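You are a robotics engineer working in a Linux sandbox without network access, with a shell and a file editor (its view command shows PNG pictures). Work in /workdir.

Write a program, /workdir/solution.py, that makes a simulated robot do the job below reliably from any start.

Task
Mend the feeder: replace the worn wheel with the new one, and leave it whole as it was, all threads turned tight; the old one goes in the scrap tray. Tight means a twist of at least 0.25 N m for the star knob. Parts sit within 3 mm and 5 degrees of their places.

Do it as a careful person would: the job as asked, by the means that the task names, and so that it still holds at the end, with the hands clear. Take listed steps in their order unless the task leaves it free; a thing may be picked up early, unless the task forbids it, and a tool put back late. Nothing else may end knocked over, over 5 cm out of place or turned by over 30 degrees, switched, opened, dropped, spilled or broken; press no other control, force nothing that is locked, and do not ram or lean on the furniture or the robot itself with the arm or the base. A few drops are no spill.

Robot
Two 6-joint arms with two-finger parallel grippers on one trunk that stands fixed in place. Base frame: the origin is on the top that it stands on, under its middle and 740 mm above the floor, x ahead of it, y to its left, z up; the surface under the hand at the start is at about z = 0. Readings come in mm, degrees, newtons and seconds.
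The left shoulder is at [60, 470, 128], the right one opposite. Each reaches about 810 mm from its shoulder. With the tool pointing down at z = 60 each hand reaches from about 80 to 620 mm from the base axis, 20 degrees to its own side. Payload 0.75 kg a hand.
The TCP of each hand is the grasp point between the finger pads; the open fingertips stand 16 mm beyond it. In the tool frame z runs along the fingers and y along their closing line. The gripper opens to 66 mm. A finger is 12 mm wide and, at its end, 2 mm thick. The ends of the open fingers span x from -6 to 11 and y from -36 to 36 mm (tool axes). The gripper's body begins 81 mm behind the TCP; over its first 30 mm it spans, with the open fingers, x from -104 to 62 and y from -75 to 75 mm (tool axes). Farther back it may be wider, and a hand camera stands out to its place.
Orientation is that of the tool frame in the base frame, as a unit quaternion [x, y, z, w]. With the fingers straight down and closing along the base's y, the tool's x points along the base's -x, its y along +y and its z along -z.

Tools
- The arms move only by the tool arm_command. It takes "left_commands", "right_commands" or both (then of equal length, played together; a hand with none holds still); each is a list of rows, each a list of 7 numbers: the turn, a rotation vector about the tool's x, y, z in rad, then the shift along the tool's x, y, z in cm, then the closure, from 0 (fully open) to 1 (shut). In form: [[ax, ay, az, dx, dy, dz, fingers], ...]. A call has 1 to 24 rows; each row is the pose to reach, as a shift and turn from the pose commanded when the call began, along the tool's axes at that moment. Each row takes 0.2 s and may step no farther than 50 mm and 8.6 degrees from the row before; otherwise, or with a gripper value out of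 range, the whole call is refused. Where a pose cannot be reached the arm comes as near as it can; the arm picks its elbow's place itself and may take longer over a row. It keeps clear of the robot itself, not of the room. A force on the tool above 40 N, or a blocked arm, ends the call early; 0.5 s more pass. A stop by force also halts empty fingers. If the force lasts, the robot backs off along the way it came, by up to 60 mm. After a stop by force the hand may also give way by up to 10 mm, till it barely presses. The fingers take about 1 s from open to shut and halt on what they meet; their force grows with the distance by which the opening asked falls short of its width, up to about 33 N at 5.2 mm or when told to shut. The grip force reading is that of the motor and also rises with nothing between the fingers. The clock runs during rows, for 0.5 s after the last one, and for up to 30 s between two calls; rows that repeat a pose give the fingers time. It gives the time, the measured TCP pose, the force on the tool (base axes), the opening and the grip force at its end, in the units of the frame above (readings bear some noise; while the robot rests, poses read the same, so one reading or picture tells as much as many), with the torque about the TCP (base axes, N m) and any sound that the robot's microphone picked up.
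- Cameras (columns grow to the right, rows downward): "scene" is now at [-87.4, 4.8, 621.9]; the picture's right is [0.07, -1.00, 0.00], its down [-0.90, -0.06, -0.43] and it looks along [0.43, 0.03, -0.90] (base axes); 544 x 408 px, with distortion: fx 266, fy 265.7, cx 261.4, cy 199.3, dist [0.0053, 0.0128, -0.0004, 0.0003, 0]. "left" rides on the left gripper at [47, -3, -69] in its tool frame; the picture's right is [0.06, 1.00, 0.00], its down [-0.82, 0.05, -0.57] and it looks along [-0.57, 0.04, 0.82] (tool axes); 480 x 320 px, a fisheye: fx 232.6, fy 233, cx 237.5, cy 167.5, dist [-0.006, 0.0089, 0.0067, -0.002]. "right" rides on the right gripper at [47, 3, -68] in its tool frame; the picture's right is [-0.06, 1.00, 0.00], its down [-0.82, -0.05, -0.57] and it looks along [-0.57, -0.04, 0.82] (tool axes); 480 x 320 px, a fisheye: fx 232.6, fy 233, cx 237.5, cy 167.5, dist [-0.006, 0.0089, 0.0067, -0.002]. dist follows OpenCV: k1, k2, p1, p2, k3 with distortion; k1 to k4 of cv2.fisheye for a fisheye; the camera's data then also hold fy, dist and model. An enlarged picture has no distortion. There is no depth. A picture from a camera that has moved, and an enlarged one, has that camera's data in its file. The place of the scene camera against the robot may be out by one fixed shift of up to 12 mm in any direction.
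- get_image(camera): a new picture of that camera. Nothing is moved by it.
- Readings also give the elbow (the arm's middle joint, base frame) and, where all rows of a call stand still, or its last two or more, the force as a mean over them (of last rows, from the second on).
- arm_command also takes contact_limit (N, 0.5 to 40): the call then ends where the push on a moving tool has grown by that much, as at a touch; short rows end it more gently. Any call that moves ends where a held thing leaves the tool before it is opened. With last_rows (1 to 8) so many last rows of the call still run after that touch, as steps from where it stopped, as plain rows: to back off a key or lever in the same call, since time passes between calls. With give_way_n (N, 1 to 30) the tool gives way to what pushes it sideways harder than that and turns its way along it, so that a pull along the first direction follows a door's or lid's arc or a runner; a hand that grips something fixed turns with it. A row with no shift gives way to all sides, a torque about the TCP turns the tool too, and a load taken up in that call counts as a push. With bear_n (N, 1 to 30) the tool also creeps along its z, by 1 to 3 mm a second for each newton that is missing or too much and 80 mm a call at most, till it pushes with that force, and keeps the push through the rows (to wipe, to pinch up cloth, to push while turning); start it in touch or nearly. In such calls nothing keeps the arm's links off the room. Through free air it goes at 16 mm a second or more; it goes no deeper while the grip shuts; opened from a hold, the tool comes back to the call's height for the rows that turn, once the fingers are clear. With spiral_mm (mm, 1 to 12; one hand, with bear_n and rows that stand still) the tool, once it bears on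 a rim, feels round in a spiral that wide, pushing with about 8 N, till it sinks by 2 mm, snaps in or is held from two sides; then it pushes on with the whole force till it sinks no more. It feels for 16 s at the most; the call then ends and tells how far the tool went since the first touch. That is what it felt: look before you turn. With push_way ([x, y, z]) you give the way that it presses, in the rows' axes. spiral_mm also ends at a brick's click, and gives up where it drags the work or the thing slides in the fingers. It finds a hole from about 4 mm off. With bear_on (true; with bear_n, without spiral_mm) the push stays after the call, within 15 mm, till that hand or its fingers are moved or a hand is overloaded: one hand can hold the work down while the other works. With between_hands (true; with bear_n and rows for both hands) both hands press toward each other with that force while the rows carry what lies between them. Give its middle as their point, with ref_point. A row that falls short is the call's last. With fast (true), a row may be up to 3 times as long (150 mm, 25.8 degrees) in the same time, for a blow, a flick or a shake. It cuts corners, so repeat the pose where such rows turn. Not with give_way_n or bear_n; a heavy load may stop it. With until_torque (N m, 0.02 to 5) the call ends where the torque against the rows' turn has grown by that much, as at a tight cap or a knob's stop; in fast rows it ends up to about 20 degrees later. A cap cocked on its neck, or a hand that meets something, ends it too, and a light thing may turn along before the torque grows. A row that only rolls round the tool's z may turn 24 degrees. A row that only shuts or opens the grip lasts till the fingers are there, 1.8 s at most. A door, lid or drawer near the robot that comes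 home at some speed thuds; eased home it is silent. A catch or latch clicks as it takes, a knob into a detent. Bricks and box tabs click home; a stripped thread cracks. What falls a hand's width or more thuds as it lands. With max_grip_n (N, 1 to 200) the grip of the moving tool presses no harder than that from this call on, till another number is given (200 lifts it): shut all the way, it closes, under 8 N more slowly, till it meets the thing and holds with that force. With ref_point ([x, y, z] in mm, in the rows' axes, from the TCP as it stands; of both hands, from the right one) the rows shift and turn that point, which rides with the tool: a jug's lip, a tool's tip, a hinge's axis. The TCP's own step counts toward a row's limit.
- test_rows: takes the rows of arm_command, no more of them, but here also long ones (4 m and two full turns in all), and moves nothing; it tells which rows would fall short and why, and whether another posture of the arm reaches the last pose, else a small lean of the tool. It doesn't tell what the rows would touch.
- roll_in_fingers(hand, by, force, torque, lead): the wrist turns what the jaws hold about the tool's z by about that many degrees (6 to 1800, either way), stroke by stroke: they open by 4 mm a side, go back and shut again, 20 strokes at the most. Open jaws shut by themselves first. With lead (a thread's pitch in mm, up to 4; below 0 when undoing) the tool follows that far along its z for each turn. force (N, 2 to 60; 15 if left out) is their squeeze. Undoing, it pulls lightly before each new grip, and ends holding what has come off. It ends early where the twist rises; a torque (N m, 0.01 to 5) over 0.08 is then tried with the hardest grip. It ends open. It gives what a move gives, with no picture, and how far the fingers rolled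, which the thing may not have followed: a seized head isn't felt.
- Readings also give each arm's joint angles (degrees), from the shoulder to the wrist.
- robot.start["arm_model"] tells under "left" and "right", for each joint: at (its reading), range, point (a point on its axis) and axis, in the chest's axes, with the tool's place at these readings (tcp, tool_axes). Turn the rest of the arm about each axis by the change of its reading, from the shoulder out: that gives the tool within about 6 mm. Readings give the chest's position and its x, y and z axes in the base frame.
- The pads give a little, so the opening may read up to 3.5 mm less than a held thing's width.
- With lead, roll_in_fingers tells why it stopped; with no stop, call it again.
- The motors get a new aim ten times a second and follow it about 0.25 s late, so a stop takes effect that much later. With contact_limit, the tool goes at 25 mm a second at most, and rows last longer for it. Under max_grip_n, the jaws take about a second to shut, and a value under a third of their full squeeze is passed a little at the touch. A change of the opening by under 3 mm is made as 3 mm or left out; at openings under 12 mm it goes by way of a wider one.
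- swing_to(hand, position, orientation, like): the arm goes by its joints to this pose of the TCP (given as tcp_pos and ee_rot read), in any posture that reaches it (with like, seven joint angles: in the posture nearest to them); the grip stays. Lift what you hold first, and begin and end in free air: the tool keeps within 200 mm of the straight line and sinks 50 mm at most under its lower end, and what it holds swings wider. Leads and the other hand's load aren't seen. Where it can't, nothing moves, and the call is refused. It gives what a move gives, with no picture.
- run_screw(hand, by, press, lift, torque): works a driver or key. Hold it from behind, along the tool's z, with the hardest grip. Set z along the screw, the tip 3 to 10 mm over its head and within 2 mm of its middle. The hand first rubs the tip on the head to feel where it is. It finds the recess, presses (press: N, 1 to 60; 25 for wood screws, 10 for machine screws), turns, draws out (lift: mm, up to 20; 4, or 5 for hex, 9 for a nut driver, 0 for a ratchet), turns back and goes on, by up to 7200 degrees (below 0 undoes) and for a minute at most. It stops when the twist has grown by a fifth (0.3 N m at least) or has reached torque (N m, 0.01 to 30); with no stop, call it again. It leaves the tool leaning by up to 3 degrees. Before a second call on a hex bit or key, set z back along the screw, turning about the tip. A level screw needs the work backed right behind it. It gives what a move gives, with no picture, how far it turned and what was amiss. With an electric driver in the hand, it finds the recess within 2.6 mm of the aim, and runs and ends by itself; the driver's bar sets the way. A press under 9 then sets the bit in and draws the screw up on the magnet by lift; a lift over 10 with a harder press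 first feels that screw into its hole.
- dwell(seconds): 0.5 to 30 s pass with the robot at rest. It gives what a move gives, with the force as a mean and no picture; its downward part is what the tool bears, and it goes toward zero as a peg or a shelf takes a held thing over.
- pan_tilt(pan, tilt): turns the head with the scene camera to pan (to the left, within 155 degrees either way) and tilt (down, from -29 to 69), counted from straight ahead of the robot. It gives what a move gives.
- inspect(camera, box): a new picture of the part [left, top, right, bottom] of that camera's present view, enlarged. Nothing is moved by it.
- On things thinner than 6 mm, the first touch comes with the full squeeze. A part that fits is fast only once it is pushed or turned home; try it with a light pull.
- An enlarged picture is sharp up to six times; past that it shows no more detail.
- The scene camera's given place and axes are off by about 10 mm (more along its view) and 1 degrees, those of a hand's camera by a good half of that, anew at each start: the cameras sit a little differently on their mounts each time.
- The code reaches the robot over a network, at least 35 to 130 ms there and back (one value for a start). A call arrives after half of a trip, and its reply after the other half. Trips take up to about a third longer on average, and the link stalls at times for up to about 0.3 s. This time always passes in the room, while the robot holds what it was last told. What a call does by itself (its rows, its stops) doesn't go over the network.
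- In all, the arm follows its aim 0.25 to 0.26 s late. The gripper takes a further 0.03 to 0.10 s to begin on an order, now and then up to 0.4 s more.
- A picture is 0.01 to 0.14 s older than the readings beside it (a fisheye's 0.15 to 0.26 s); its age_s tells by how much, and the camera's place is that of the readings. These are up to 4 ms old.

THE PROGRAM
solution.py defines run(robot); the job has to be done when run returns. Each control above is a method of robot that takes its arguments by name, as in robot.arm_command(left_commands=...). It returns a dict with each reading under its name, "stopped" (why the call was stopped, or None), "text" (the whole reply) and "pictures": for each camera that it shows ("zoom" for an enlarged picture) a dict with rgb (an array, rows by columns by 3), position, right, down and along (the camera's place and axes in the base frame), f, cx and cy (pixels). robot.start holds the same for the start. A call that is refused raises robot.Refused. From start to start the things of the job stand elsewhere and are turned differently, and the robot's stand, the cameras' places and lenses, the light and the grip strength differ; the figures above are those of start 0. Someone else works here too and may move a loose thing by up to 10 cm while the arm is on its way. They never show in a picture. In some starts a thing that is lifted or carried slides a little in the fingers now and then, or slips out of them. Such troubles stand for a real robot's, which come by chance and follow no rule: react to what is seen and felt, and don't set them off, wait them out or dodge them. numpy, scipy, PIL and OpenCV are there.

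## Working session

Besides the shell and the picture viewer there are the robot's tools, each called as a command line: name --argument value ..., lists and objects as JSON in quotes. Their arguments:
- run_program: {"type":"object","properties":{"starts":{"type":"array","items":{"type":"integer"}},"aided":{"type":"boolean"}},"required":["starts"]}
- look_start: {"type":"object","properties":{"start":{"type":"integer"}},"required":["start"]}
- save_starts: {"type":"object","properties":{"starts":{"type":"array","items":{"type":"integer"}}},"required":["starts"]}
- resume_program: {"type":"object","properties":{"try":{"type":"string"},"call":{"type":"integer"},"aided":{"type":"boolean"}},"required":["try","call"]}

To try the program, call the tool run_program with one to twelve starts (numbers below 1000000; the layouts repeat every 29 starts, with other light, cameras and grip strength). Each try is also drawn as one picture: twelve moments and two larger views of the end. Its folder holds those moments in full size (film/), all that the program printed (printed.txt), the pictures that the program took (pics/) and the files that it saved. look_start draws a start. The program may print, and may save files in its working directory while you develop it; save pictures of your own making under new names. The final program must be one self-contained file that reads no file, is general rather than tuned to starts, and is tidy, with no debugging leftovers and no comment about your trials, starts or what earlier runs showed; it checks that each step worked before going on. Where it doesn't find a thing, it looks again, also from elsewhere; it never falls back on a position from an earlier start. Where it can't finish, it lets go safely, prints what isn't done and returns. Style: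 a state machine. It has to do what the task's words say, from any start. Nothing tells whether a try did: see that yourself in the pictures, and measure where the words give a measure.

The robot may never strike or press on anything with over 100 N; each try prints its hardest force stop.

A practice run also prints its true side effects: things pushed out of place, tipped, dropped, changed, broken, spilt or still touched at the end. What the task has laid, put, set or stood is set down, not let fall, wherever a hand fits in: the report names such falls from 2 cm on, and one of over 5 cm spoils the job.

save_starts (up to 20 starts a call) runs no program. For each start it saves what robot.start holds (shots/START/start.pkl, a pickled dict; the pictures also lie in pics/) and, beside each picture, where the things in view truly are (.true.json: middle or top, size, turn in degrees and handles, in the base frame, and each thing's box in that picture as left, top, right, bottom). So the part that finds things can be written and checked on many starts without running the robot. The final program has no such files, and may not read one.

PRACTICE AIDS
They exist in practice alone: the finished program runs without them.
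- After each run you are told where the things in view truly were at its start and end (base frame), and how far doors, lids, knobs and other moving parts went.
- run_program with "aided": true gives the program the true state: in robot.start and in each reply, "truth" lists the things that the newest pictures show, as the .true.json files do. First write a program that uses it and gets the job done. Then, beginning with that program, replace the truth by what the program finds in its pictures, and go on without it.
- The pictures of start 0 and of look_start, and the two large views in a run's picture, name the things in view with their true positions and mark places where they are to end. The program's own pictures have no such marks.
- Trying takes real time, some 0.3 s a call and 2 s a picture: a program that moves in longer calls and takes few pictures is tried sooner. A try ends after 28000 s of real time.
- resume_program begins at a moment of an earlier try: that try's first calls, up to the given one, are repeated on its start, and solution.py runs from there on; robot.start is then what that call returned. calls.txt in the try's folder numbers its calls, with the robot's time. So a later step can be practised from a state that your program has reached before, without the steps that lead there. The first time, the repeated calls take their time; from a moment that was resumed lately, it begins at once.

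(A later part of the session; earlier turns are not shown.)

```bash
cd /workdir; cat src/g_job.py
```

```text
# ---------------------------------------------------------------- handling the parts

TIGHT, TIGHTENING = 0.25, 0.45  # N m: what is asked, and what is aimed at
STROKE = KNOB.period
RISE = THREAD_PITCH * STROKE / 360
MOST_STROKES = int(2 * THREAD_LENGTH / RISE)
HOPELESS = 40.0  # an effort at which a grasp is not tried


class Hands:
    """The two arms at work on the bench. One works at a time, while the other is parked."""

    def __init__(self, robot):
        self.arms = [Arm(robot, "right"), Arm(robot, "left")]
        self.bench = Bench(self.arms)

    @property
    def feeder(self):
        return self.bench.poses[FEEDER]

    def travel(self, arm, goal):
        """Take the load, or else the tool, to a pose."""
        if not arm.aim_known:
            arm.move(raised(arm.tool @ arm.held, max(0.0, 135 - arm.tool[2, 3])))
            arm.regain_aim()
        arm.follow(self.bench.route(arm, goal @ inv(arm.held)))

    def park(self, arm):
        if not arm.parked:
            self.travel(arm, arm.rest)
            arm.parked = True

    def ready(self, arm):
        """Clear the way for an arm, and see that its camera's place is known."""
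        for other in self.arms:
            if other is not arm:
                self.park(other)
        if not arm.calibrated:
            self.calibrate(arm)

    # -- looking

    def calibrate(self, arm):
        """Find the camera's place on the hand from the look of the open fingers against the bare table."""
        places = self.bench.spots(20)
        backs = np.array([[downward(*place, 100, yaw) for yaw in range(0, 360, 45)] for place in places])
        tools = backs @ flat(70)
        cost = (arm.chain.strain(tools) + self.bench.room().crowding(tools, arm.skin())
                + excess(-looked_up(depth_in(self.bench.bare), backs[..., :3, 3]), -120, 80))
        arm.grip(FULL_OPENING)
        for _ in range(4):
            best = cheapest(cost)
            self.travel(arm, tools[best])
            fingers, nominal, doubt = Fingers(arm.opening), inv(arm.mount), spread(6, 0.6)
            shot = arm.lens.shoot(carry(nominal, [[0, -48, 0], [0, 48, 0], [9, 0, 16], [-15, 0, -10]]), 12)
            seen = best_fit(fingers, shot, [nominal], doubt, [], 14).T
            seen = pose(seen[:3, 3], nominal[:3, :3])
            fit = Fit(fingers, shot, seen, seen, doubt, [], 1.5)
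            if fit.good:
                arm.mount, arm.calibrated = inv(fit.T), True
                return
            cost += apart(backs, backs[best]) < 60
        raise Trouble(f"the {arm.side} camera does not show its fingers clearly")

    def sight(self, arm, thing, T, slacks):
        """Fit a thing near pose T by the hand's camera, searching more widely each time. Returns None if in vain."""
        for slack in slacks:
            doubt = slack if thing is arm.load else slack + arm.doubt_at(T)
            fit = self.bench.sight(arm.lens, arm.camera, thing, [T], doubt, arm.blockers(thing),
                                   loose=thing in self.bench.poses)
            if fit.good or (fit.likely and thing in self.bench.astray()):
                return fit
        return None

    def look_round(self, arm, thing, place):
        """Look for a thing at a place, lying anyhow, and all over the hand's view. Returns whether it was found."""
        view = View(arm.lens, arm.camera, arm.blockers(None))
        return self.bench.find(view, thing, [place] + self.bench.hunches(view, thing)[:1])

    def examine(self, thing, place):
        """Look for a thing from three sides of a place. Returns whether it was found."""
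        room, yaws = self.bench.room(), np.arange(0, 360, 30)
        tools = np.array([backed(grasp(*place[:3, 3], yaw, -15), 140) for yaw in yaws])
        cost = np.array([arm.chain.strain(tools) + room.crowding(tools, arm.skin()) for arm in self.arms])
        for _ in range(3):
            index, side = cheapest(cost)
            if cost[index, side] > HOPELESS:
                break
            arm = self.arms[index]
            self.ready(arm)
            arm.grip(FULL_OPENING)
            self.travel(arm, tools[side])
            if self.look_round(arm, thing, place):
                return True
            cost += 4 * (np.abs(wrap(yaws - yaws[side])) < 70)
        return False

    def see_feeder(self, arm):
        """Correct the arm by the look of the feeder."""
        fit = self.sight(arm, FEEDER, self.feeder, [spread(1, 0.5), spread(10, 3)])
        if fit is None:
            raise Trouble("the feeder is not where it was")
        arm.correct(fit, self.feeder)

    def see_seated(self, arm, part, height=0.0):
        """The pose, in the feeder's frame, of a part that is expected so high above its seat; None if not seen."""
        swing = 40 if part is KNOB else 2
        fit = self.sight(arm, part, self.feeder @ raised(part.seat, height),
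                         [spread(1, (1, 1, swing)), spread((4, 4, 10), (3, 3, swing))])
        return fit and inv(self.feeder) @ arm.camera @ fit.T

    def see_home(self, arm, part, leeway=0.0):
        """Whether a part is seen to lie in its seat, or no higher than the leeway above it."""
        self.see_feeder(arm)
        seen = self.see_seated(arm, part, leeway / 2)
        return (seen is not None and apart(seen, part.seat) < 2.5 + leeway / 5 and tilt_of(seen) < 4 + leeway / 2
                and -2.5 < seen[2, 3] - part.seat[2, 3] < 2.5 + leeway)

    def see_loose(self, arm, thing, slack, needed=True):
        """Place a loose thing by the hand's camera. Its resting on the table corrects the arm's height and lean."""
        bench, T = self.bench, self.bench.poses[thing]
        slacks = [spread((mm, mm, 1), (1, 1, turn)) if bench.stands(thing, T) else spread(mm, turn)
                  for mm, turn in (slack, (14, 30))]
        fit = self.sight(arm, thing, T, slacks)
        if fit:
            seen = arm.camera @ fit.T
            floor, upright = bench.floor(thing, seen), bench.stands(thing, seen)
            if upright:
                arm.correct(fit, levelled(seen, floor), [2, 3, 4])
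            elif thing.lowest(seen) < floor + 10:
                arm.correct(fit, raised(seen, floor - thing.lowest(seen)), [2])
            bench.poses[thing] = levelled(arm.camera @ fit.T, floor) if upright else arm.camera @ fit.T
        elif needed:
            bench.forget(thing)
            self.look_round(arm, thing, levelled(T, HUNCH_HEIGHT))
            raise Trouble(f"the {thing.name} is not where it was")

    def see_load(self, arm, needed=True):
        """Check that the load is still held, and measure how it sits in the fingers."""
        if not arm.holding:
            raise Trouble(f"the {arm.load.name} has left the fingers")
        swing = 20 if arm.load is KNOB else 6
        fit = self.sight(arm, arm.load, arm.tool @ arm.held, [spread(2, (3, 3, swing)), spread(6, (10, 10, 30))])
        if fit:
            arm.held = arm.mount @ fit.T
        elif needed:
            raise Trouble(f"the camera does not show how the {arm.load.name} sits in the fingers")

    # -- taking

    def efforts(self, arm, part, poses):
        """The cost of each of the part's grasps, at the best of these poses."""
        return self.bench.room(part).effort(arm, part, np.array(poses)[:, None] @ part.grasps).min(0)

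    def fetch(self, part, onward):
        """Take a part up with the arm that suits what comes next, which onward gives as a cost for each arm.

        Where no grasp suits both ends, the part is first passed on by way of the table.
        """
        onward = np.array([cost + np.zeros(len(part.grasps)) for cost in onward])
        for relays in range(3):
            here = np.array([self.efforts(arm, part, [self.bench.things()[part]]) for arm in self.arms])
            if relays == 2 or (here + onward).min() < here.min() + onward.min() + 1.5:
                break
            giver, taker = self.arms[cheapest(here)[0]], self.arms[cheapest(onward)[0]]
            self.pick(giver, part, self.approach(giver, part, part.grasps, 0.0))
            self.set_down(giver, self.bench.spot_for(giver, taker))
        index = cheapest(here + onward)[0]
        arm = self.arms[index]
        self.pick(arm, part, self.approach(arm, part, part.grasps, onward[index]))
        return arm

    def approach(self, arm, part, grasps, onward):
        """Look at a part from above, then from close by. Returns the grasp for which the hand then stands ready."""
        self.ready(arm)
        arm.grip(part.opening)
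        turning = 0.0
        for distance, slack in ((70, (8, 8)), (34, (2, 3))):
            tools = self.bench.things()[part] @ grasps
            effort = self.bench.room(part).effort(arm, part, tools)
            best = np.argmin(effort + onward + turning)
            if effort[best] > HOPELESS:
                self.bench.cornered.add(part)
                raise Trouble(f"there is no way to grip the {part.name} as it lies")
            self.travel(arm, backed(tools[best], distance))
            if part in self.bench.seated:
                self.see_feeder(arm)
            else:
                self.see_loose(arm, part, slack, needed=distance > 50 or part not in self.bench.astray())
            turning = excess(np.abs(wrap(yaw_of(self.bench.things()[part] @ grasps) - yaw_of(arm.tool))), 0, 60)
        return grasps[best]

    def pick(self, arm, part, grasp):
        """Bring the fingers round a part by feel, grip it and lift it clear."""
        T = self.bench.things()[part]
        goal = T @ grasp
        if norm(gap(arm.chain.within_reach(goal), goal)) > 10 or norm(arm.miss(goal)[3:]) > 30:
            raise Trouble(f"the {part.name} does not lie within the hand's reach")
        arm.grip(max(part.opening, part.width(grasp) + 10))
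        arm.move(backed(goal, 26))
        arm.settle(backed(goal, 26), FAIR * (1, 1, 3, 1, 1, 0.5))
        left = arm.slide(goal, push=8, mm=6.0, axis=goal[:3, 2])
        if left > 4:
            raise Trouble(f"the fingers met something beside the {part.name}")
        arm.settle(goal if left < ARRIVED else backed(goal, left + 2), FAIR, tries=4)
        self.bench.loosen(part)
        if not arm.shut(part.width(grasp)):
            raise Trouble(f"the fingers missed the {part.name}")
        if not self.lift(arm, 12 if self.bench.stands(part, T) else part.entry + 8):
            raise Trouble(f"the {part.name} does not come up")
        self.take_over(arm, part, inv(grasp))

    def lift(self, arm, height):
        """Draw the hand straight up, stirring where its part sticks. Returns whether it came up."""
        goal = raised(arm.tool @ arm.held, height)
        for stir in (0.5, 1.0, 1.5):
            if arm.slide(goal, push=16, mm=4.0) < 6:
                return True
            arm.wiggle(stir)
        arm.relax()
        return False

    def take_over(self, arm, part, held):
        self.bench.forget(part)
        arm.load, arm.held = part, held
        self.see_load(arm, needed=False)

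    # -- putting

    def let_go(self, arm, opening):
        arm.relax()
        arm.load, arm.held = None, SAME
        arm.grip(opening)

    def set_down(self, arm, target):
        """Rest the load on the table or in the tray, by feel. One that is not upright is left to settle."""
        part = arm.load
        self.travel(arm, raised(target, 22))
        self.see_load(arm, needed=False)
        arm.move(raised(target, 18))
        arm.slide(raised(target, -15), push=5)
        T = arm.tool @ arm.held
        if abs(T[2, 3] - target[2, 3]) > 10:
            arm.move(raised(T, 20))
            raise Trouble(f"the {part.name} found no ground where it was to stand")
        self.let_go(arm, arm.width + 11)
        arm.move(backed(arm.tool, 45))
        if tilt_of(target) < 1:
            self.bench.poses[part] = levelled(T, target[2, 3])
            self.see_loose(arm, part, (4, 5))

    def put_on(self, arm, goal, entry, leeway):
        """Line the load up by sight and lower it over the pins, to within the leeway of a pose on the feeder."""
        part, hover = arm.load, raised(goal, entry + 4)
        above = raised(goal, entry + 16)
        self.travel(arm, flat(*(above @ inv(arm.held))[:2, 0] * -30) @ above)
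        self.see_feeder(arm)
        for _ in range(4):
            self.see_load(arm)
            arm.move(raised(hover, 4))
            self.see_feeder(arm)
            self.see_load(arm)
            arm.settle(hover, FINE)
            for stir in (0.6, 1.0, 1.5, 0.0):
                if arm.slide(raised(goal, -5), push=9) - 5 < leeway:
                    return
                if stir:
                    arm.wiggle(stir)
            arm.relax()
            if not self.lift(arm, arm.miss(raised(hover, 6))[2]):
                break
        raise Trouble(f"the {part.name} does not go home")

    def fit(self, part):
        """Bring a wheel or the plate to its seat and see that it lies there."""
        seats = np.array([self.feeder @ part.seat @ flat(yaw=yaw) for yaw in range(0, 360, part.period)])
        arm = self.fetch(part, [self.efforts(arm, part, seats) for arm in self.arms])
        seat = seats[np.argmin(self.bench.room().effort(arm, part, seats @ inv(arm.held)))]
        self.put_on(arm, seat, part.entry, 2.0)
        self.let_go(arm, part.opening)
        self.bench.seat(part)
        arm.move(raised(arm.tool, 45))
        self.check_seat(arm, part)

    def check_seat(self, arm, part):
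        if not self.see_home(arm, part):
            self.bench.loosen(part)
            raise Trouble(f"the {part.name} does not lie in its seat")

    # -- the knob

    def knob_sector(self, arm):
        """The cost and the lowest yaw of the sector in which an arm best makes its strokes on the knob."""
        yaws = np.arange(0, 360, 12)
        cost = self.bench.room(KNOB).effort(arm, KNOB, np.array([self.over_knob(yaw, 0) for yaw in yaws]))
        worst = np.max([np.roll(cost, -k) for k in range(-2, STROKE // 12 + 1)], 0)
        return worst.min(), yaws[np.argmin(worst)]

    def over_knob(self, yaw, height):
        """The tool's pose for gripping the knob when that stands so high above its seat."""
        return downward(*(self.feeder @ raised(KNOB.seat, height) @ KNOB.grasps[0])[:3, 3], yaw)

    def reach_knob(self, arm, yaw):
        """Bring the open fingers round the knob. Returns its height above its seat."""
        self.ready(arm)
        arm.grip(KNOB.opening)
        for height in (70, 36):
            self.travel(arm, self.over_knob(yaw, height))
            self.see_feeder(arm)
        height = self.knob_height(arm, THREAD_LENGTH / 2)
        goal = self.over_knob(yaw, height)
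        arm.settle(raised(goal, 24), FAIR * (1, 1, 3, 1, 1, 1))
        if arm.slide(goal, push=8, mm=6.0) > 2.5:
            raise Trouble("the fingers met something beside the star knob")
        self.see_feeder(arm)
        return height

    def knob_height(self, arm, expected):
        seen = self.see_seated(arm, KNOB, expected)
        if seen is None or apart(seen, KNOB.seat) > 4:
            self.bench.loosen(KNOB)
            raise Trouble("the star knob is not on its stud")
        return seen[2, 3] - KNOB.seat[2, 3]

    def grip_knob(self, arm, yaw, height):
        """Turn the open fingers to a yaw, centre them on the knob and shut them. Returns the knob's height."""
        arm.grip(KNOB.opening)
        turn = arm.chain.roll_of(arm.tool) - arm.chain.roll_of(self.over_knob(yaw, height))
        if abs(turn) > 3:
            arm.roll(turn)
        height = self.knob_height(arm, height)
        if norm(arm.miss(self.over_knob(yaw, height)) / FAIR) > 1.3:
            arm.settle(self.over_knob(yaw, height), FAIR, tries=4)
        if not arm.shut(KNOB.width(KNOB.grasps[0])):
            raise Trouble("the fingers missed the star knob")
        return height

    def pull_tight(self, arm, running):
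        """Turn the gripped knob on by small steps till its twist, beyond the running one, is reached. Returns it."""
        twists = [0.0, 0.0, 0.0]
        while len(twists) < 35 and np.median(twists[-3:]) < TIGHTENING:
            arm.play([arm.aim @ flat(yaw=1.5)] * 3)
            twists.append(arm.torque[2] - running)
        return np.median(twists[-3:])


# ---------------------------------------------------------------- the job

class State(Enum):
    CLEAR_VIEW = "clear the view"
    SURVEY = "survey the bench"
    SEARCH = "search with the hand cameras"
    UNDO_KNOB = "take the star knob off"
    LIFT_PLATE = "take the bridge plate off"
    SCRAP_WHEEL = "put the worn wheel in the scrap tray"
    FIT_WHEEL = "fit the new wheel"
    FIT_PLATE = "put the bridge plate back"
    START_KNOB = "put the star knob back"
    TIGHTEN_KNOB = "tighten the star knob"
    RECOVER = "free the hands"
    RESCUE = "pick up a fallen part"
    DONE = "done"


# Where the hands search when nothing hints at a thing's place, and how often a state may be entered.
LOOKOUTS = [flat(x, y, HUNCH_HEIGHT) for y in (-110, 110, -310, 310) for x in (130, 330)]
MOST_TRIES = {**dict.fromkeys(State, 6), State.SURVEY: 80, State.RECOVER: 40, State.SEARCH: 9, State.RESCUE: 14}


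class Job:
    """The state machine. Each state is a method of its name that returns the next state."""

    def __init__(self, robot):
        self.robot, self.scene = robot, Lens(robot, "scene")
        self.hands = Hands(robot)
        self.arms, self.bench = self.hands.arms, self.hands.bench
        self.view, self.orderly, self.tight = None, None, False

    def run(self):
        state, tries = State.CLEAR_VIEW, Counter()
        while state is not State.DONE and tries[state] < MOST_TRIES[state]:
            tries[state] += 1
            try:
                state = getattr(self, state.name.lower())()
            except (Trouble, self.robot.Refused) as trouble:
                print(f"Could not {state.value}: {trouble}.")
                state = State.RECOVER
        if state is State.DONE:
            print("The feeder is mended.")
        else:
            self.give_up()

    def steps_left(self):
        """What remains to be done, in order, by where the parts are."""
        seated = self.bench.seated
        mended = NEW_WHEEL in seated
        due = {State.SEARCH: self.bench.missing(),
               State.RESCUE: self.bench.astray(),
               State.UNDO_KNOB: KNOB in seated and not mended,
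               State.LIFT_PLATE: PLATE in seated and not mended,
               State.SCRAP_WHEEL: not self.bench.scrapped(),
               State.FIT_WHEEL: not mended,
               State.FIT_PLATE: not (mended and PLATE in seated),
               State.START_KNOB: not (mended and KNOB in seated),
               State.TIGHTEN_KNOB: not self.tight}
        return [step for step in due if due[step]]

    def next_step(self):
        return (self.steps_left() + [State.DONE])[0]

    # -- finding the things

    def clear_view(self):
        self.robot.pan_tilt(pan=0, tilt=62)
        for arm in self.arms:
            arm.move(flat(-40, 0, max(0.0, 290 - arm.tool[2, 3])) @ arm.tool, 25.0)
            self.hands.park(arm)
        return State.SURVEY

    def survey(self):
        for arm in self.arms:
            self.hands.park(arm)
        self.view = View(self.scene, self.view and self.view.camera, earlier=self.orderly)
        for thing in THINGS:
            if thing not in self.bench.seated:
                self.bench.find(self.view, thing)
        self.bench.map_clutter(self.view)
        if self.next_step() not in (State.SEARCH, State.RESCUE):
            self.orderly = self.view.log
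        return self.next_step()

    def search(self):
        """Look closely at the places that the scene camera hints at, then all over the bench."""
        thing = self.bench.missing()[0]
        for place in self.bench.hunches(self.view, thing) + LOOKOUTS:
            if self.hands.examine(thing, place):
                return self.next_step()
        raise Trouble(f"the {thing.name} is nowhere to be seen")

    # -- taking the feeder apart

    def undo_knob(self):
        hands = self.hands
        arm = min(self.arms, key=hands.knob_sector)
        yaw = hands.knob_sector(arm)[1]
        height, near_end = hands.reach_knob(arm, yaw), 0
        for _ in range(MOST_STROKES):
            height = hands.grip_knob(arm, yaw, height)
            arm.roll(STROKE)
            near_end += height > THREAD_LENGTH - 5 * RISE
            if near_end > 5:
                if arm.slide(raised(arm.tool, KNOB.entry - height + 10), push=min(near_end - 1, 12), mm=2.5) < 5:
                    hands.take_over(arm, KNOB, inv(KNOB.grasps[0]))
                    hands.set_down(arm, self.bench.spot_for(arm))
                    return State.SURVEY
                arm.relax()
        raise Trouble("it does not come off its thread")

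    def lift_plate(self):
        arm = self.hands.fetch(PLATE, [0, 0])
        self.hands.set_down(arm, self.bench.spot_for(arm))
        return State.SURVEY

    def scrap_wheel(self):
        hands, bench = self.hands, self.bench
        inside = np.array([flat(x, y, TRAY.floor, yaw) for x in (-20, 0, 20) for y in (-10, 0, 10)
                           for yaw in range(0, 360, 15)])
        arm = hands.fetch(WORN_WHEEL, [hands.efforts(arm, WORN_WHEEL, bench.poses[TRAY] @ inside) for arm in self.arms])
        cost = bench.room().effort(arm, WORN_WHEEL, bench.poses[TRAY] @ inside @ inv(arm.held))
        place = inside[np.argmin(cost + apart(inside, SAME) / 100)]
        hands.travel(arm, raised(bench.poses[TRAY] @ place, 80))
        hands.see_loose(arm, TRAY, (8, 3))
        hands.set_down(arm, bench.poses[TRAY] @ place)
        return State.SURVEY

    # -- putting it together

    def fit_wheel(self):
        self.hands.fit(NEW_WHEEL)
        return State.SURVEY

    def fit_plate(self):
        self.hands.fit(PLATE)
        return State.SURVEY

    def start_knob(self):
        hands = self.hands
        arm = hands.fetch(KNOB, [hands.knob_sector(arm)[0] for arm in self.arms])
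        turned_to = yaw_of(hands.over_knob(hands.knob_sector(arm)[1] + STROKE, 0) @ arm.held)
        start = flat(*(hands.feeder @ raised(KNOB.seat, THREAD_LENGTH))[:3, 3], turned_to)
        hands.put_on(arm, start, KNOB.entry - THREAD_LENGTH, 2.5)
        self.bench.seat(KNOB)
        arm.load, arm.held = None, SAME
        arm.roll(-STROKE, 8, until_torque=0.3)
        hands.let_go(arm, KNOB.opening)
        arm.move(raised(arm.tool, 30))
        return State.TIGHTEN_KNOB

    def tighten_knob(self):
        hands = self.hands
        arm = min(self.arms, key=hands.knob_sector)
        yaw = hands.knob_sector(arm)[1] + STROKE
        height, running = hands.reach_knob(arm, yaw), []
        for _ in range(MOST_STROKES):
            height = hands.grip_knob(arm, yaw, height)
            if not arm.roll(-STROKE, 8, until_torque=0.3):
                running.append(arm.torque[2])
            elif height < 2.0:
                twist = hands.pull_tight(arm, np.median(running[-7:] or [0.2]))
                arm.grip(KNOB.opening)
                arm.move(raised(arm.tool, 30))
                hands.travel(arm, hands.over_knob(yaw - STROKE / 2, 40))
                hands.check_seat(arm, KNOB)
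                if twist < (TIGHT + TIGHTENING) / 2:
                    raise Trouble(f"its twist is only {twist:.2f} N m")
                print(f"The star knob is tight, with {twist:.2f} N m.")
                self.tight = True
                return State.SURVEY
        raise Trouble("it does not run down its thread")

    # -- after trouble

    def recover(self):
        """Set down what is still held, and draw the fingers off what they were at."""
        for arm in self.arms:
            if arm.parked:
                continue
            arm.setbacks.append(arm.tool)
            if arm.load and arm.holding:
                self.hands.set_down(arm, self.bench.spot_for(arm))
            else:
                self.hands.let_go(arm, min(arm.opening + 12, FULL_OPENING))
                arm.move(raised(arm.tool, 30))
        return State.SURVEY

    def rescue(self):
        """Take up a part that lies astray, and set it on the table as nearly upright as the hand can lean."""
        hands, bench = self.hands, self.bench
        part = bench.astray()[0]
        onward = part.slant(downward(0, 0, 0, 0) @ inv(part.odd_grasps)) / SLANT_A_COST
        tools, room = bench.poses[part] @ part.odd_grasps, bench.room(part)
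        arm = min(self.arms, key=lambda arm: (room.effort(arm, part, tools) + onward).min())
        grasp = hands.approach(arm, part, part.odd_grasps, onward)
        if apart(bench.poses[part], hands.feeder @ part.seat) < 15 and hands.see_home(arm, part, part.thread):
            bench.seat(part)
        if part not in bench.astray():
            return self.next_step()
        hands.pick(arm, part, grasp)
        hands.set_down(arm, bench.spot_for(arm))
        return State.SURVEY

    def give_up(self):
        """Lower any load till it rests, let go, move away and tell what is left."""
        for arm in self.arms:
            try:
                if arm.load and arm.holding:
                    arm.slide(raised(arm.tool @ arm.held, -arm.tool[2, 3]), push=5)
                if not arm.parked:
                    self.hands.let_go(arm, min(arm.opening + 12, FULL_OPENING))
                    self.hands.park(arm)
            except (Trouble, self.robot.Refused) as trouble:
                print(f"Could not free the {arm.side} hand: {trouble}.")
        print("Not done: " + "; ".join(step.value for step in self.steps_left()) + ".")


def run(robot):
    Job(robot).run()
```

```bash
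cd /workdir; cat dev/hooks.py; grep -n "" runs/034_start49/trace.txt | cut -c1-220 | sed -n '1,400p' | grep -n -i "tray\|ground\|Trouble\|Could" | head -40
```

```text
# ======== development hooks
import pickle, time, traceback
np.set_printoptions(precision=2, suppress=True, linewidth=240)
FITS, LOG = [], []
import builtins
_TR = []
def print(*a, **k):
    line = ' '.join(str(x) for x in a); _TR.append(line)
    if globals().get('LOUD') or not line.startswith((' ', '==', 'right sag', 'left sag', 'DROP')): builtins.print(line[:120])
CALLS = [0]
def deg6(v): return np.r_[v[:3], np.degrees(v[3:])]
def p4(T): return None if T is None else np.r_[T[:3, 3], yaw_of(T)]
_si = Shot.__init__
def _init(self, p): _si(self, p); self.raw = p['rgb']
Shot.__init__ = _init
def keep(tag, f, **more):
    s = f.shot
    FITS.append(dict(tag=tag, model=getattr(f.model, 'name', 'fingers'), half=getattr(f.model, 'half', 0), T=f.T, cov=f.cov, share=f.share, count=f.count, good=f.good, blockers=f.blockers,
                     jpg=cv2.imencode('.png', s.raw)[1], f=s.f, centre=s.centre, **more))
_sight = Bench.sight
def sight(self, lens, camera, thing, T, doubt, blockers=(), loose=True):
    t = time.process_time(); f = _sight(self, lens, camera, thing, T, doubt, blockers, loose)
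    keep(lens.name, f, expected=inv(camera) @ np.array(T), loose=loose, doubt=doubt, camera=camera)
    print(f'    [{CALLS[0]}] #{len(FITS)-1} {lens.name} sees {thing.name} {f.share:.2f}/{f.count}{"" if f.good else " BAD"} off', deg6(gap(T[0], camera @ f.T)), 'sd', deg6(np.sqrt(np.diag(turned(f.cov, inv(camera))))), f'exp {np.sqrt(doubt[0,0]):.1f} {time.process_time()-t:.1f}s')
    return f
Bench.sight = sight
_bf = best_fit
def best_fit(model, *a):
    f = _bf(model, *a)
    if isinstance(model, Fingers): keep('fingers', f); print(f'    #{len(FITS)-1} fingers {f.share:.2f}/{f.count}', inv(f.T)[:3, 3])
    return f
def traced(cls, name, show):
    old = getattr(cls, name)
    def new(self, *a, **k):
        r = old(self, *a, **k); print(f'   [{CALLS[0]}] {name}', *show(self, r, *a, **k)); return r
    setattr(cls, name, new)
traced(Arm, 'slide', lambda s, r, goal, push, **k: (s.side, f'left {r:.1f} push {push}', s.miss(goal), 'F', s.force, 'drag', np.array(s.drags[1][-3:]), np.array(s.drags[-1][-3:])))
traced(Arm, 'settle', lambda s, r, goal, tol, tries=8: (s.side, s.miss(goal), 'F', s.force))
traced(Arm, 'wiggle', lambda s, r, d: (d, p4(s.tool), 'F', s.force))
traced(Arm, 'roll', lambda s, r, d, *a, **k: (f'{d:.0f}', r, 'gap', s.opening, 'F', s.force, 'T', s.torque))
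traced(Arm, 'regain_aim', lambda s, r: (s.side, np.degrees(s.lag), np.degrees(s.sag)))
traced(Hands, 'travel', lambda s, r, arm, goal: (arm.side, p4(goal @ inv(arm.held)), 'miss', arm.miss(goal), f'lean {180-tilt_of(arm.tool):.0f} q', np.degrees(arm.q[3:]).round(), f'J7 {arm.chain.roll_of(arm.tool):.0f} stretch {norm(arm.chain.wrist(arm.read)):.0f} gap {arm.opening}'))
traced(Hands, 'see_load', lambda s, r, arm, needed=1: (deg6(gap(SAME, downward(0, 0, 0, 0) @ arm.held @ flat(yaw=-yaw_of(downward(0, 0, 0, 0) @ arm.held)))), f'{yaw_of(downward(0,0,0,0) @ arm.held):.1f}', 'gap', arm.opening))
traced(Hands, 'knob_height', lambda s, r, *a: (f'{r:.2f}',))
traced(Hands, 'pull_tight', lambda s, r, arm, running: (f'{r:.2f} running {running:.2f}',))
traced(Bench, 'spot_for', lambda s, r, arm, taker=None: (arm.load.name, p4(r), taker and taker.side, f'tilt {tilt_of(r):.0f} lean {180-tilt_of(r@inv(arm.held)):.0f}'))
traced(Bench, 'find', lambda s, r, view, thing, hunches=(): (thing.name, r, p4(s.poses.get(thing)), f'tilt {tilt_of(s.poses.get(thing, SAME)):.0f}'))
for _n in [s.name.lower() for s in State if s is not State.DONE]:
    def _wrap(name, old):
        def new(self):
            print(f'== [{CALLS[0]}] {name}  t={time.time()-T0:.0f}s'); STATES.append((CALLS[0], name, snapshot(self))); return old(self)
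        return new
    setattr(Job, _n, _wrap(_n, getattr(Job, _n)))
STATES = []
traced(Bench, 'hunches', lambda s, r, view, thing: (thing.name, *[p4(T).round() for T in r]))
NAMED = {t.name: t for t in THINGS}
def snapshot(job):
    import copy
    arms = [{k: copy.deepcopy(v) for k, v in a.__dict__.items() if k not in ('robot', 'chain', 'lens', 'load')} | {'load': a.load and a.load.name} for a in job.arms]
    b = job.bench
    return dict(arms=arms, poses={t.name: T.copy() for t, T in b.poses.items()}, seated=[t.name for t in b.seated], bare=np.packbits(b.bare), clutter=b.clutter.astype(np.float16), job={k: v for k, v in job.__dict__.items() if isinstance(v, (bool, int, float))})
class Counted:
    def __init__(s, robot): s._r = robot
    def __getattr__(s, k):
        v = getattr(s._r, k)
        if k in ('start', 'Refused'): return v
        def call(**kw):
            CALLS[0] += 1; r = v(**kw)
            if r.get('stopped'): print(f'   [{CALLS[0]}] STOPPED', r['stopped'])
            if 'out of reach' in r.get('text', ''): print(f'   [{CALLS[0]}] STOPPED short', [l[40:] for l in r['text'].split('\n') if 'out of reach' in l])
            snd = [l for l in r.get('text', '').split('\n') if 'sound' in l or 'hear' in l]
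            if snd: print(f'   [{CALLS[0]}] SOUND', snd)
            return r
        return call
_pl = Arm.play
def _play(self, aims, **o):
    try: return _pl(self, aims, **o)
    finally: LOG.append((CALLS[0], self.side, self.q.copy(), self.lag, np.r_[self.force, self.torque], self.sag.copy(), self.band.copy(), self.tool @ self.held, self.opening, self.aim_known))
Arm.play = _play
def run(robot):
    global T0; T0 = time.time()
    job = Job(Counted(robot))
    try: job.run()
    except Exception: traceback.print_exc(); print(traceback.format_exc())
    finally:
        for a in job.arms: print(a.side, 'sag', np.degrees(a.sag), 'band', np.degrees(a.band))
        print('calls', CALLS[0], f'real {time.time()-T0:.0f}s cpu {time.process_time():.0f}s')
        open('trace.txt', 'w').write('\n'.join(_TR)); pickle.dump(FITS, open('fits.pkl', 'wb')); pickle.dump(LOG, open('log.pkl', 'wb')); pickle.dump(STATES, open('states.pkl', 'wb'))
11:11:    [14] #3 scene sees scrap tray 0.85/173 off [-2.69 -2.77  0.53  0.06 -2.91  0.95] sd [0.51 0.4  0.79 0.29 0.18 0.16] exp 10.0 0.2s
12:12:   [14] find scrap tray True [249.61 165.38   0.   108.93] tilt 0
173:173:    [229] #45 scene sees scrap tray 0.86/175 off [-0.31 -0.22  0.59  0.08 -2.91  0.02] sd [0.51 0.4  0.8  0.29 0.18 0.16] exp 10.0 0.3s
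174:174:   [229] find scrap tray True [249.63 165.32   0.   108.93] tilt 0
200:200:    [276] #54 scene sees scrap tray 0.87/177 off [ 0.15  1.01 -0.82  1.15 -2.72  0.77] sd [0.51 0.29 0.71 0.3  0.19 0.17] exp 10.0 0.3s
201:201:   [276] find scrap tray True [249.32 166.11   0.   109.7 ] tilt 0
239:239:    [349] #67 left sees scrap tray 0.94/117 off [ 25.87  -4.28 -10.61   3.48   1.44   0.04] sd [0.28 0.18 1.43 1.76 0.59 0.1 ] exp 18.7 0.4s
244:244:Could not put the worn wheel in the scrap tray: the worn wheel found no ground where it was to stand.
251:251:Could not free the hands: the worn wheel found no ground where it was to stand.
258:258:Could not free the hands: the worn wheel found no ground where it was to stand.
265:265:Could not free the hands: the worn wheel found no ground where it was to stand.
272:272:Could not free the hands: the worn wheel found no ground where it was to stand.
279:279:Could not free the hands: the worn wheel found no ground where it was to stand.
286:286:Could not free the hands: the worn wheel found no ground where it was to stand.
293:293:Could not free the hands: the worn wheel found no ground where it was to stand.
300:300:Could not free the hands: the worn wheel found no ground where it was to stand.
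307:307:Could not free the hands: the worn wheel found no ground where it was to stand.
314:314:Could not free the hands: the worn wheel found no ground where it was to stand.
321:321:Could not free the hands: the worn wheel found no ground where it was to stand.
328:328:Could not free the hands: the worn wheel found no ground where it was to stand.
335:335:Could not free the hands: the worn wheel found no ground where it was to stand.
342:342:Could not free the hands: the worn wheel found no ground where it was to stand.
349:349:Could not free the hands: the worn wheel found no ground where it was to stand.
356:356:Could not free the hands: the worn wheel found no ground where it was to stand.
363:363:Could not free the hands: the worn wheel found no ground where it was to stand.
370:370:Could not free the hands: the worn wheel found no ground where it was to stand.
377:377:Could not free the hands: the worn wheel found no ground where it was to stand.
384:384:Could not free the hands: the worn wheel found no ground where it was to stand.
391:391:Could not free the hands: the worn wheel found no ground where it was to stand.
398:398:Could not free the hands: the worn wheel found no ground where it was to stand.
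```

```bash
cd /workdir; cat src/c_models.py src/d_cameras.py
```

```text
# ---------------------------------------------------------------- the things (origin under them)

POST_X, SHAFT_X, IDLER_X, STUD_X = -74.0, -28.0, 19.0, 68.0
THREAD_LENGTH, THREAD_PITCH = 7.7, 1.25
FULL_OPENING = 66.0


def grasp(x, y, z, yaw, lean=0.0, ahead=3.0):
    """A tool pose with the middle of the pads, which lies ahead of the TCP, at a point."""
    return downward(x, y, z, yaw) @ pose(rotation=rot([0, np.radians(lean), 0])) @ flat(-ahead)


def turnings(middle, angles):
    """Poses that turn a thing about its middle, by yaw, pitch and roll."""
    return np.array([pose(middle, turn) @ pose(np.negative(middle))
                     for turn in Rotation.from_euler("ZYX", angles, degrees=True).as_matrix()])


def all_round(middle, angles):
    """Grasps from all sides, with the closing line through a point and turned by each yaw, pitch and roll."""
    grasps = [backed(grasp(*middle, 0, lean), mm) for mm in (8, 13) for lean in range(0, 360, 10)]
    return (turnings(middle, angles)[:, None] @ grasps).reshape(-1, 4, 4)


class Thing:
    """What is known of a thing's shape and looks.

    blocks: prisms that enclose it. solids: bodies that hide parts of its own outline. period: the turn after which
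    it looks the same. twins: poses in which it looks nearly the same. patch, level and tint: the shape, height and
    colour of the patch by which it is first found. The colour is given by ranges for the logs of red over green,
    of green over blue and of the brightness, each against the table's.
    """

    period, twins, least_share, least_count = 360, [SAME], 0.7, 50

    def __init__(self):
        self.hull = [prism(*block) for block in self.blocks]
        self.bounds = np.vstack([corners_of(block) for block in self.blocks])
        self.radii = np.array([norm(np.cross(axis, self.bounds), axis=1).max() for axis in np.eye(3)])
        self.radius = self.radii[2]
        self.foot = polygon(self.blocks[0][0], 0, DARK, 15.0, trim=0.0)[:, :3]

    def lowest(self, T):
        return carry(T, self.bounds)[:, 2].min()


class Feeder(Thing):
    """The base with its bolts, strap guides and pins; x points to the stud."""

    name, period, least_count = "feeder", 180, 70
    blocks = ([(rectangle(100, 60), 0, 30), (circle(18.5, IDLER_X, count=12), 30, 58)]
              + [(rectangle(5.2, 8, 0, y), 30, 51) for y in (-48.5, 48.5)]
              + [(circle(8, x, count=8), 30, 59) for x in (POST_X, STUD_X)]
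              + [(circle(4, x, count=8), 30, 70) for x in (POST_X, SHAFT_X, IDLER_X)]
              + [(circle(4, STUD_X, count=8), 59, 83)])
    patch, level, tint = rectangle(100, 60), 30, [(-9, -0.1), (-0.12, 9), (-2.4, 9)]
    guides = [rectangle(1.75, 8.05, x, y) for x in (-3.45, 3.45) for y in (-48.5, 48.5)]
    marks = np.vstack([polygon(circle(4.5, x, y, 6), 32.9, BRIGHT, 2.0, trim=1.3) for x, y in rectangle(88, 48)]
                      + [polygon(guide, 51.0, BRIGHT, 3.0, 0.5) for guide in guides]
                      + [loop(circle(2.8, x, count=12), 71.0, BRIGHT, 0.5) for x in (POST_X, SHAFT_X, IDLER_X)]
                      + [loop(circle(8.0, x, count=24), 59.1, BRIGHT) for x in (POST_X, STUD_X)]
                      + [loop(circle(3.0, STUD_X, count=12), 83.1, BRIGHT),
                         loop(circle(14.05, SHAFT_X, count=24), 33.7, BRIGHT)])
    solids = ([prism(guide, 29, 51) for guide in guides]
              + [prism(circle(8, x, count=12), 29, 59) for x in (POST_X, STUD_X)]
              + [prism(circle(4.6, x, count=10), 57, 69.3) for x in (POST_X, SHAFT_X, IDLER_X)]
              + [prism(circle(4.6, STUD_X, count=10), 59, 81.5), prism(circle(18.5, IDLER_X, count=12), 29, 58),
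                 prism(rectangle(6.6, 6.6, SHAFT_X), 34, 57)])

    def outline(self, eye):
        return np.vstack([rounded_box((-100, -60, 0.5), (100, 60, 29.7), 5.0, eye, GREEN), self.marks])


class Tray(Thing):
    name, period, least_share, least_count = "scrap tray", 180, 0.55, 30
    blocks = ([(rectangle(85, 70), 0, 0.1)] + [(rectangle(5, 70, x), 0, 40) for x in (-80, 80)]
              + [(rectangle(85, 5, 0, y), 0, 40) for y in (-65, 65)])
    patch, level, tint = rectangle(85, 70), 35, [(0.35, 9), (-9, 0.15), (-9, 9)]
    solids, floor = [], 4.0

    def outline(self, eye):
        return polygon(rectangle(85, 70), 40, RED, 3.0, trim=4.0)


class Part(Thing):
    """A thing that the hands move.

    seat: its pose on the feeder. thread: how far it rises there before it is free. entry: how far above the seat
    it leaves the pins. size: of what the pads grip. opening: of the fingers round it. grasps: tool poses in its
    frame. tumbles: how it may lie after a fall. odd_grasps: tool poses for taking it up from there.
    """

    thread = 0.0
    tumbles = turnings((0, 0, 12), [(0, 0, 0)] + [(yaw, 0, roll) for yaw in range(0, 360, 24) for roll in (30, 60, 90)])

    def width(self, grasp):
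        return norm(grasp[:3, 1] * self.size)

    def slant(self, T):
        """How far a pose is from one in which the part would settle the right way up."""
        return tilt_of(T)


class Knob(Part):
    name, period, least_share = "star knob", 72, 0.55
    blocks = [(circle(19.5, count=12), 0, 19.5)]
    patch, level, tint = circle(18), 16, [(0.2, 9), (-9, 0.15), (-9, 9)]
    solids = [prism(circle(14.5, count=10), 3, 19)]
    star = circle(1.0, count=80) * (16.87 + 1.95 * np.cos(np.arange(80) * np.pi / 8))[:, None]
    bush = np.vstack([loop(circle(5.94, count=24), 0, YELLOW), loop(circle(4.25, count=24), 0, DARK, 0.3)])
    twins = [SAME, pose((0, 0, 22.25), rot([np.pi, 0, 0]))]
    seat, thread, entry, size, opening = flat(STUD_X, 0, 66.8), THREAD_LENGTH, 16.5, (35.5, 35.5, 19.0), 50.0
    grasps = np.array([grasp(0, 0, 21, yaw, ahead=0.0) for yaw in range(0, 360, 72)])
    odd_grasps = all_round((0, 0, 11), [(yaw, 0, 0) for yaw in range(0, 360, 18)] + [(0, 0, 90), (0, 0, -90)])

    def outline(self, eye):
        return np.vstack([walled(self.star, 3.0, 19.25, eye, RED), on_faces(self.bush, 0.0, 19.25, eye)])


class Plate(Part):
    name, least_share = "bridge plate", 0.65
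    bar, handle = rectangle(86, 16.05, -2), ((-16.85, -7.85, 0), (7.85, 7.85, 25.95))
    blocks = [(bar, 0, 8), (rectangle(12.5, 8, -4.5), 8, 26)]
    twins = turnings((-2, 0, 4), [(yaw, 0, roll) for roll in (0, 180) for yaw in (0, 180)])
    patch, level, tint = rectangle(86, 15), 8, [(-0.2, 0.02), (-9, -0.04), (-0.8, 9)]
    solids = [prism(bar, 0, 8), prism(rectangle(11.5, 7, -4.5), 8, 25)]
    face = np.vstack([polygon(bar, 0, METAL)]
                     + [loop(circle(4.62, x, count=16), 0, DARK) for x in (POST_X, SHAFT_X, IDLER_X, STUD_X)])
    shaded_face = edge_points(*np.hsplit(face[::2, :9], 3), EITHER)
    flanks = [np.vstack([line((-88, y, z), (84, y, z), (0, 0, z - 4), METAL, 5.0) for z in (0, 8)]
                        + [line((x, y, 0), (x, y, 8), (x, 0, 0), METAL, 0.8) for x in (-88, 84)]) for y in (-16, 16)]
    seat, entry, size, opening = flat(0, 0, 58.8), 24.3, (24.5, 32.1, 8.0), 35.0
    grasps = np.array([grasp(-4.5, 0, 28.5, yaw, lean) for yaw in (90, -90) for lean in (0, 10, -10)])
    tumbles = turnings((0, 0, 8), [(yaw, pitch, roll) for yaw in (0, 186, 174) for pitch in (0, 15, -15)
                                   for roll in range(-110, 111, 22)])
    odd_grasps = all_round((-4.5, 0, 21), [(90, 0, 0), (-90, 0, 0)])
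    on_edge = turnings((-4.5, 0, 4), [(yaw, 0, roll) for roll in (90, -90) for yaw in (0, 180)])
    odd_grasps = np.concatenate([odd_grasps[tilt_of(odd_grasps) > 95], twins[2:] @ grasp(-2, 0, 15, 0),
                                 on_edge @ grasp(22.5, 0, 20, 0), on_edge @ grasp(-31.5, 0, 20, 0)])

    def slant(self, T):
        return tilt_of(T) + 120 * np.abs(T[..., 2, 0])

    def outline(self, eye):
        handle = rounded_box(*self.handle, 3.0, eye, DARK, 1.5)
        bar = ([on_faces(self.face, 0, 8, eye)] if abs(unit(eye)[2]) > 0.55
               else [on_faces(self.shaded_face, 0, 8, eye), self.flanks[int(eye[1] > 0)]])
        return np.vstack([*bar, handle[handle[:, 2] > 10]])


class Wheel(Part):
    period = 90
    blocks = [(circle(26.5, count=16), 0, 24)]
    patch, level = circle(27), 18
    solids = [prism(circle(25.5, count=16), 1, 23)]
    hub = np.vstack([loop(circle(14.57, count=40), 0, COOL), polygon(rectangle(6.35, 6.35), 0, DARK, 1.3)])
    seat, entry, size, opening = flat(SHAFT_X, 0, 33.7), 37.5, (51.5, 51.5, 24.0), FULL_OPENING
    grasps = np.array([grasp(0, 0, 21, yaw, lean) for yaw in range(0, 360, 15) for lean in (0, 12, -12)])
    odd_grasps = all_round((0, 0, 12), [(yaw, 0, 0) for yaw in range(0, 360, 15)] + [(0, 0, 90), (0, 0, -90)])

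    def __init__(self, name, rim, tint):
        super().__init__()
        self.name, self.rim, self.tint = name, rim, tint

    def slant(self, T):
        return np.minimum(tilt_of(T), 180 - tilt_of(T))

    def outline(self, eye):
        return np.vstack([walled(circle(26, count=72), 1.05, 22.95, eye, self.rim), on_faces(self.hub, 0, 24, eye)])


FEEDER, TRAY, KNOB, PLATE = Feeder(), Tray(), Knob(), Plate()
NEW_WHEEL = Wheel("new wheel", WARM, [(0.15, 9), (0.17, 9), (-1.2, 9)])
WORN_WHEEL = Wheel("worn wheel", BROWN, [(0.09, 0.5), (-0.04, 0.3), (-2.6, -0.3)])
THINGS = [FEEDER, TRAY, NEW_WHEEL, WORN_WHEEL, PLATE, KNOB]


class Fingers:
    """The two fingers at a given opening, in the tool's frame."""

    solids, radii, period, least_share, least_count = [], [60.0] * 3, 360, 0.85, 60

    def __init__(self, opening):
        self.half = opening / 2

    def outline(self, eye):
        rows = []
        for side in (1, -1):
            near, far = np.array([8.6, side * (self.half + 0.1), 16.0]), np.array([-1.5, side * self.half, 15.6])
            rows += [line(near, near + (5.3, side * 16.1, -31), (1, 0, 0), DARK, 1.5),
                     line(near, far, (0, -side, 0), DARK, 0.7),
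                     line(far, far + (-15.6, side * 4.5, -41), (0, -side, 0), DARK, 1.5)]
        return np.vstack(rows)

    def hull(self):
        finger = np.array([[8.6, 0, 16], [8.6, 1, 16], [-1.5, 0, 16], [-1.5, 1, 16], [19, 31, -44], [19, 4, -44],
                           [-24, 31, -44], [-24, 4, -44]])
        mount = np.array([[x, y, z] for x in (-30, 29) for y in (12, 90) for z in (-36, -62)])
        return [solid((body + (0, self.half, 0)) * (1, side, 1)) for body in (finger, mount) for side in (1, -1)]

    def skin(self):
        """Points on the outside of the fingers."""
        points = np.array([[-6, 2, 16], [11, 2, 16], [-12, 10, 0], [13, 10, 0], [-18, 20, -20], [16, 20, -20],
                           [-24, 31, -44], [19, 31, -44]]) + (0, self.half, 0)
        return np.vstack([points, points * (1, -1, 1)])


# Points on the outside of the gripper's body, its camera and the wrist, in the tool's frame.
HAND = np.array([[x, y, z] for z in (-81, -150) for x, y in
                 [(-104, -20), (-104, 20), (-70, -45), (-70, 45), (-35, -75), (-35, 75), (35, -75), (35, 75),
                  (0, -75), (0, 75), (62, -25), (62, 25)]] + [[62, 0, -55]], float)


# ---------------------------------------------------------------- cameras

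# The bench is mapped on a level grid.
CELL, GRID_CORNER, GRID_SHAPE = 4.0, np.array([-120.0, -680.0]), (210, 340)
GRID = np.indices(GRID_SHAPE).transpose(1, 2, 0) * CELL + GRID_CORNER


def paint(image, corners, value, corner=GRID_CORNER):
    """Fill the convex hull of level points on a grid."""
    cells = np.round((corners[:, :2] - corner)[:, ::-1] / CELL * 16).astype(np.int32)
    return cv2.fillConvexPoly(image, cv2.convexHull(cells), value, shift=4)


def disc(radius):
    return cv2.getStructuringElement(cv2.MORPH_ELLIPSE, (2 * round(radius / CELL) + 1,) * 2)


def depth_in(mask):
    """How far each cell lies inside a mask."""
    return np.minimum(cv2.distanceTransform(mask.astype(np.uint8), cv2.DIST_L2, 5), 250) * CELL


def camera_pose(picture):
    return pose(picture["position"], squared(np.column_stack([picture["right"], picture["down"], picture["along"]])))


class Lens:
    """One of the robot's cameras."""

    def __init__(self, robot, name):
        picture = robot.start["pictures"][name]
        self.robot, self.name = robot, name
        self.size = np.array(picture["rgb"].shape[1::-1])
        self.f = np.array([picture["f"], picture.get("fy", picture["f"])])
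        self.centre = np.array([picture["cx"], picture["cy"]])
        self.fisheye = picture.get("model") == "fisheye"
        self.dist = np.array(picture.get("dist", np.zeros(4)), float)[:4 if self.fisheye else 2]

    def project(self, points):
        rays = points[..., :2] / np.maximum(points[..., 2:], 1.0)
        radius = np.maximum(norm(rays, axis=-1, keepdims=True), 1e-9)
        bent = np.arctan(radius) if self.fisheye else radius
        bent = bent * (1 + sum(k * bent ** (2 * n + 2) for n, k in enumerate(self.dist)))
        return rays * bent / radius * self.f + self.centre

    def picture(self):
        return self.robot.get_image(camera=self.name)["pictures"][self.name]

    def shoot(self, points, margin):
        """An enlarged picture round these points (camera frame), with a margin in mm."""
        depth = np.maximum(points[:, 2:], 20.0)
        rays = points[:, :2] / depth
        low = np.clip((rays - margin / depth).min(0), (-1.25, -1.7), (1.1, 0.75))
        high = np.clip((rays + margin / depth).max(0), low + 0.1, (1.25, 0.9))
        box = self.fisheye_box(low, high) if self.fisheye else self.plain_box(low, high)
        return Shot(self.robot.inspect(camera=self.name, box=[int(b) for b in box])["pictures"]["zoom"])

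    def plain_box(self, low, high):
        low, high = self.project(np.c_[[low, high], [1, 1]])
        size = self.size * np.clip(max((high - low) / self.size), 1 / 6, 1)
        corner = np.clip((low + high - size) / 2, 0, self.size - size)
        return np.r_[corner, corner + size]

    def fisheye_box(self, low, high):
        """The box whose straightened picture, which is square, holds these rays."""
        K = np.array([[self.f[0], 0, self.centre[0]], [0, self.f[1], self.centre[1]], [0, 0, 1]])
        middle, half = (low + high) / 2, max(high - low) / 2

        def misfit(box):
            pixels = np.array([[(u, v) for u in np.linspace(*box[::2], 5) for v in np.linspace(*box[1::2], 5)]])
            rays = cv2.fisheye.undistortPoints(pixels, K, self.dist).reshape(-1, 2)
            a, b = rays.min(0), rays.max(0)
            return [*((a + b) / 2 - middle), (b - a)[0] / 2 - half, 0.02 * ((b - a)[1] - half)]

        bounds = np.r_[0, 0, 24, 12], np.r_[self.size - (24, 12), self.size]
        centre = np.arctan(middle) * self.f + self.centre
        box = np.clip(np.r_[centre - 20, centre + 20], bounds[0] + 1, bounds[1] - 1)
        box = np.round(least_squares(misfit, box, bounds=bounds, max_nfev=30).x)
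        return np.r_[box[:2], np.maximum(box[2:], box[:2] + (24, 12))]


class View:
    """A whole picture of the bench, laid out on the grid. An earlier picture from the same place shows changes."""

    def __init__(self, lens, camera=None, blockers=(), earlier=None):
        picture = lens.picture()
        self.lens, self.blockers = lens, list(blockers)
        self.camera = camera_pose(picture) if camera is None else camera
        self.log = np.log(cv2.GaussianBlur(picture["rgb"].astype(np.float32), (0, 0), 0.7) + 8)
        self.change = norm(self.log - (self.log if earlier is None else earlier), axis=2)
        log, seen = self.laid_out(self.log, 0.0)
        middle = log[seen & (norm((GRID - (230, 0)) / (170, 380), axis=2) < 1)]
        middle = middle if len(middle) else log.reshape(-1, 3)
        self.table = np.median(middle[middle.sum(1) >= np.median(middle.sum(1))], 0)

    def laid_out(self, image, level):
        """The values that an image from this camera gives the cells at a height, and which cells it shows."""
        pixels = self.lens.project(carry(inv(self.camera), np.dstack([GRID, np.full(GRID_SHAPE, level)])))
        pixels = pixels.clip(-1e4, 1e4)
        return sample(image, pixels), np.all((pixels > 1) & (pixels < self.lens.size - 2), 2)

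    def colours(self, level):
        log, seen = self.laid_out(self.log, level)
        r, g, b = np.moveaxis(log - self.table, 2, 0)
        return r - g, g - b, (r + g + b) / 3, seen

    def tinted(self, thing):
        """Which cells have a thing's colour."""
        *colours, seen = self.colours(thing.level)
        return np.all([seen] + [(c > low) & (c < high) for c, (low, high) in zip(colours, thing.tint)], 0)

    def changed(self, thing):
        """Which cells, at a thing's height, show something that was not there earlier."""
        change, seen = self.laid_out(self.change, thing.level)
        return seen & (change > 0.25) & ~self.bare()

    def bare(self):
        """Which cells show the empty table."""
        red, yellow, light, seen = self.colours(0.0)
        warm, green = cv2.blur(red + yellow, (3, 3)), cv2.blur(yellow - red, (3, 3)) / 2
        even = np.hypot(*np.gradient(light)) < 0.045
        bare = (seen & even & (np.abs(warm - 0.04) < 0.12) & (np.abs(green) < 0.05) & (light > -1.0)).astype(np.uint8)
        return cv2.morphologyEx(cv2.morphologyEx(bare, cv2.MORPH_CLOSE, disc(4)), cv2.MORPH_OPEN, disc(20)) > 0

    def patches(self, thing, mask, count):
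        """Poses in the arms' reach at which a mask shows a patch like the thing's, the likeliest first."""
        half = int(norm(thing.patch, axis=1).max() / CELL) + 6
        yaws = range(0, 180, 6) if thing.period >= 180 else [0]
        scores = []
        for yaw in yaws:
            corners = thing.patch @ flat(yaw=yaw)[:2, :2].T
            inside = paint(np.zeros((2 * half + 1,) * 2, np.float32), corners, 1.0, -half * CELL)
            rim = cv2.dilate(inside, disc(14)) - cv2.dilate(inside, disc(4))
            kernel = inside / inside.sum() - rim / rim.sum()
            scores.append(cv2.filter2D(np.float32(mask), -1, kernel, borderType=cv2.BORDER_CONSTANT))
        near = (depth_in(~self.bare()) < thing.radius + 70) / (1 + excess(GRID[..., 0], 420, 140))
        score, turn = np.max(scores, 0) * near, np.argmax(scores, 0)
        found = []
        while len(found) < count and score.max() > 0.2:
            cell = np.unravel_index(np.argmax(score), GRID_SHAPE)
            found.append(flat(*GRID[cell], 0, yaws[turn[cell]]))
            score[norm(GRID - GRID[cell], axis=2) < (half - 2) * CELL] = 0
        return found

    def silhouette(self, thing, T):
        """Where the picture shows a thing against the table."""
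        eye, points = self.camera[:3, 3], carry(T, thing.bounds)
        return eye + (points - eye) * eye[2] / (eye[2] - points[:, 2:])
```

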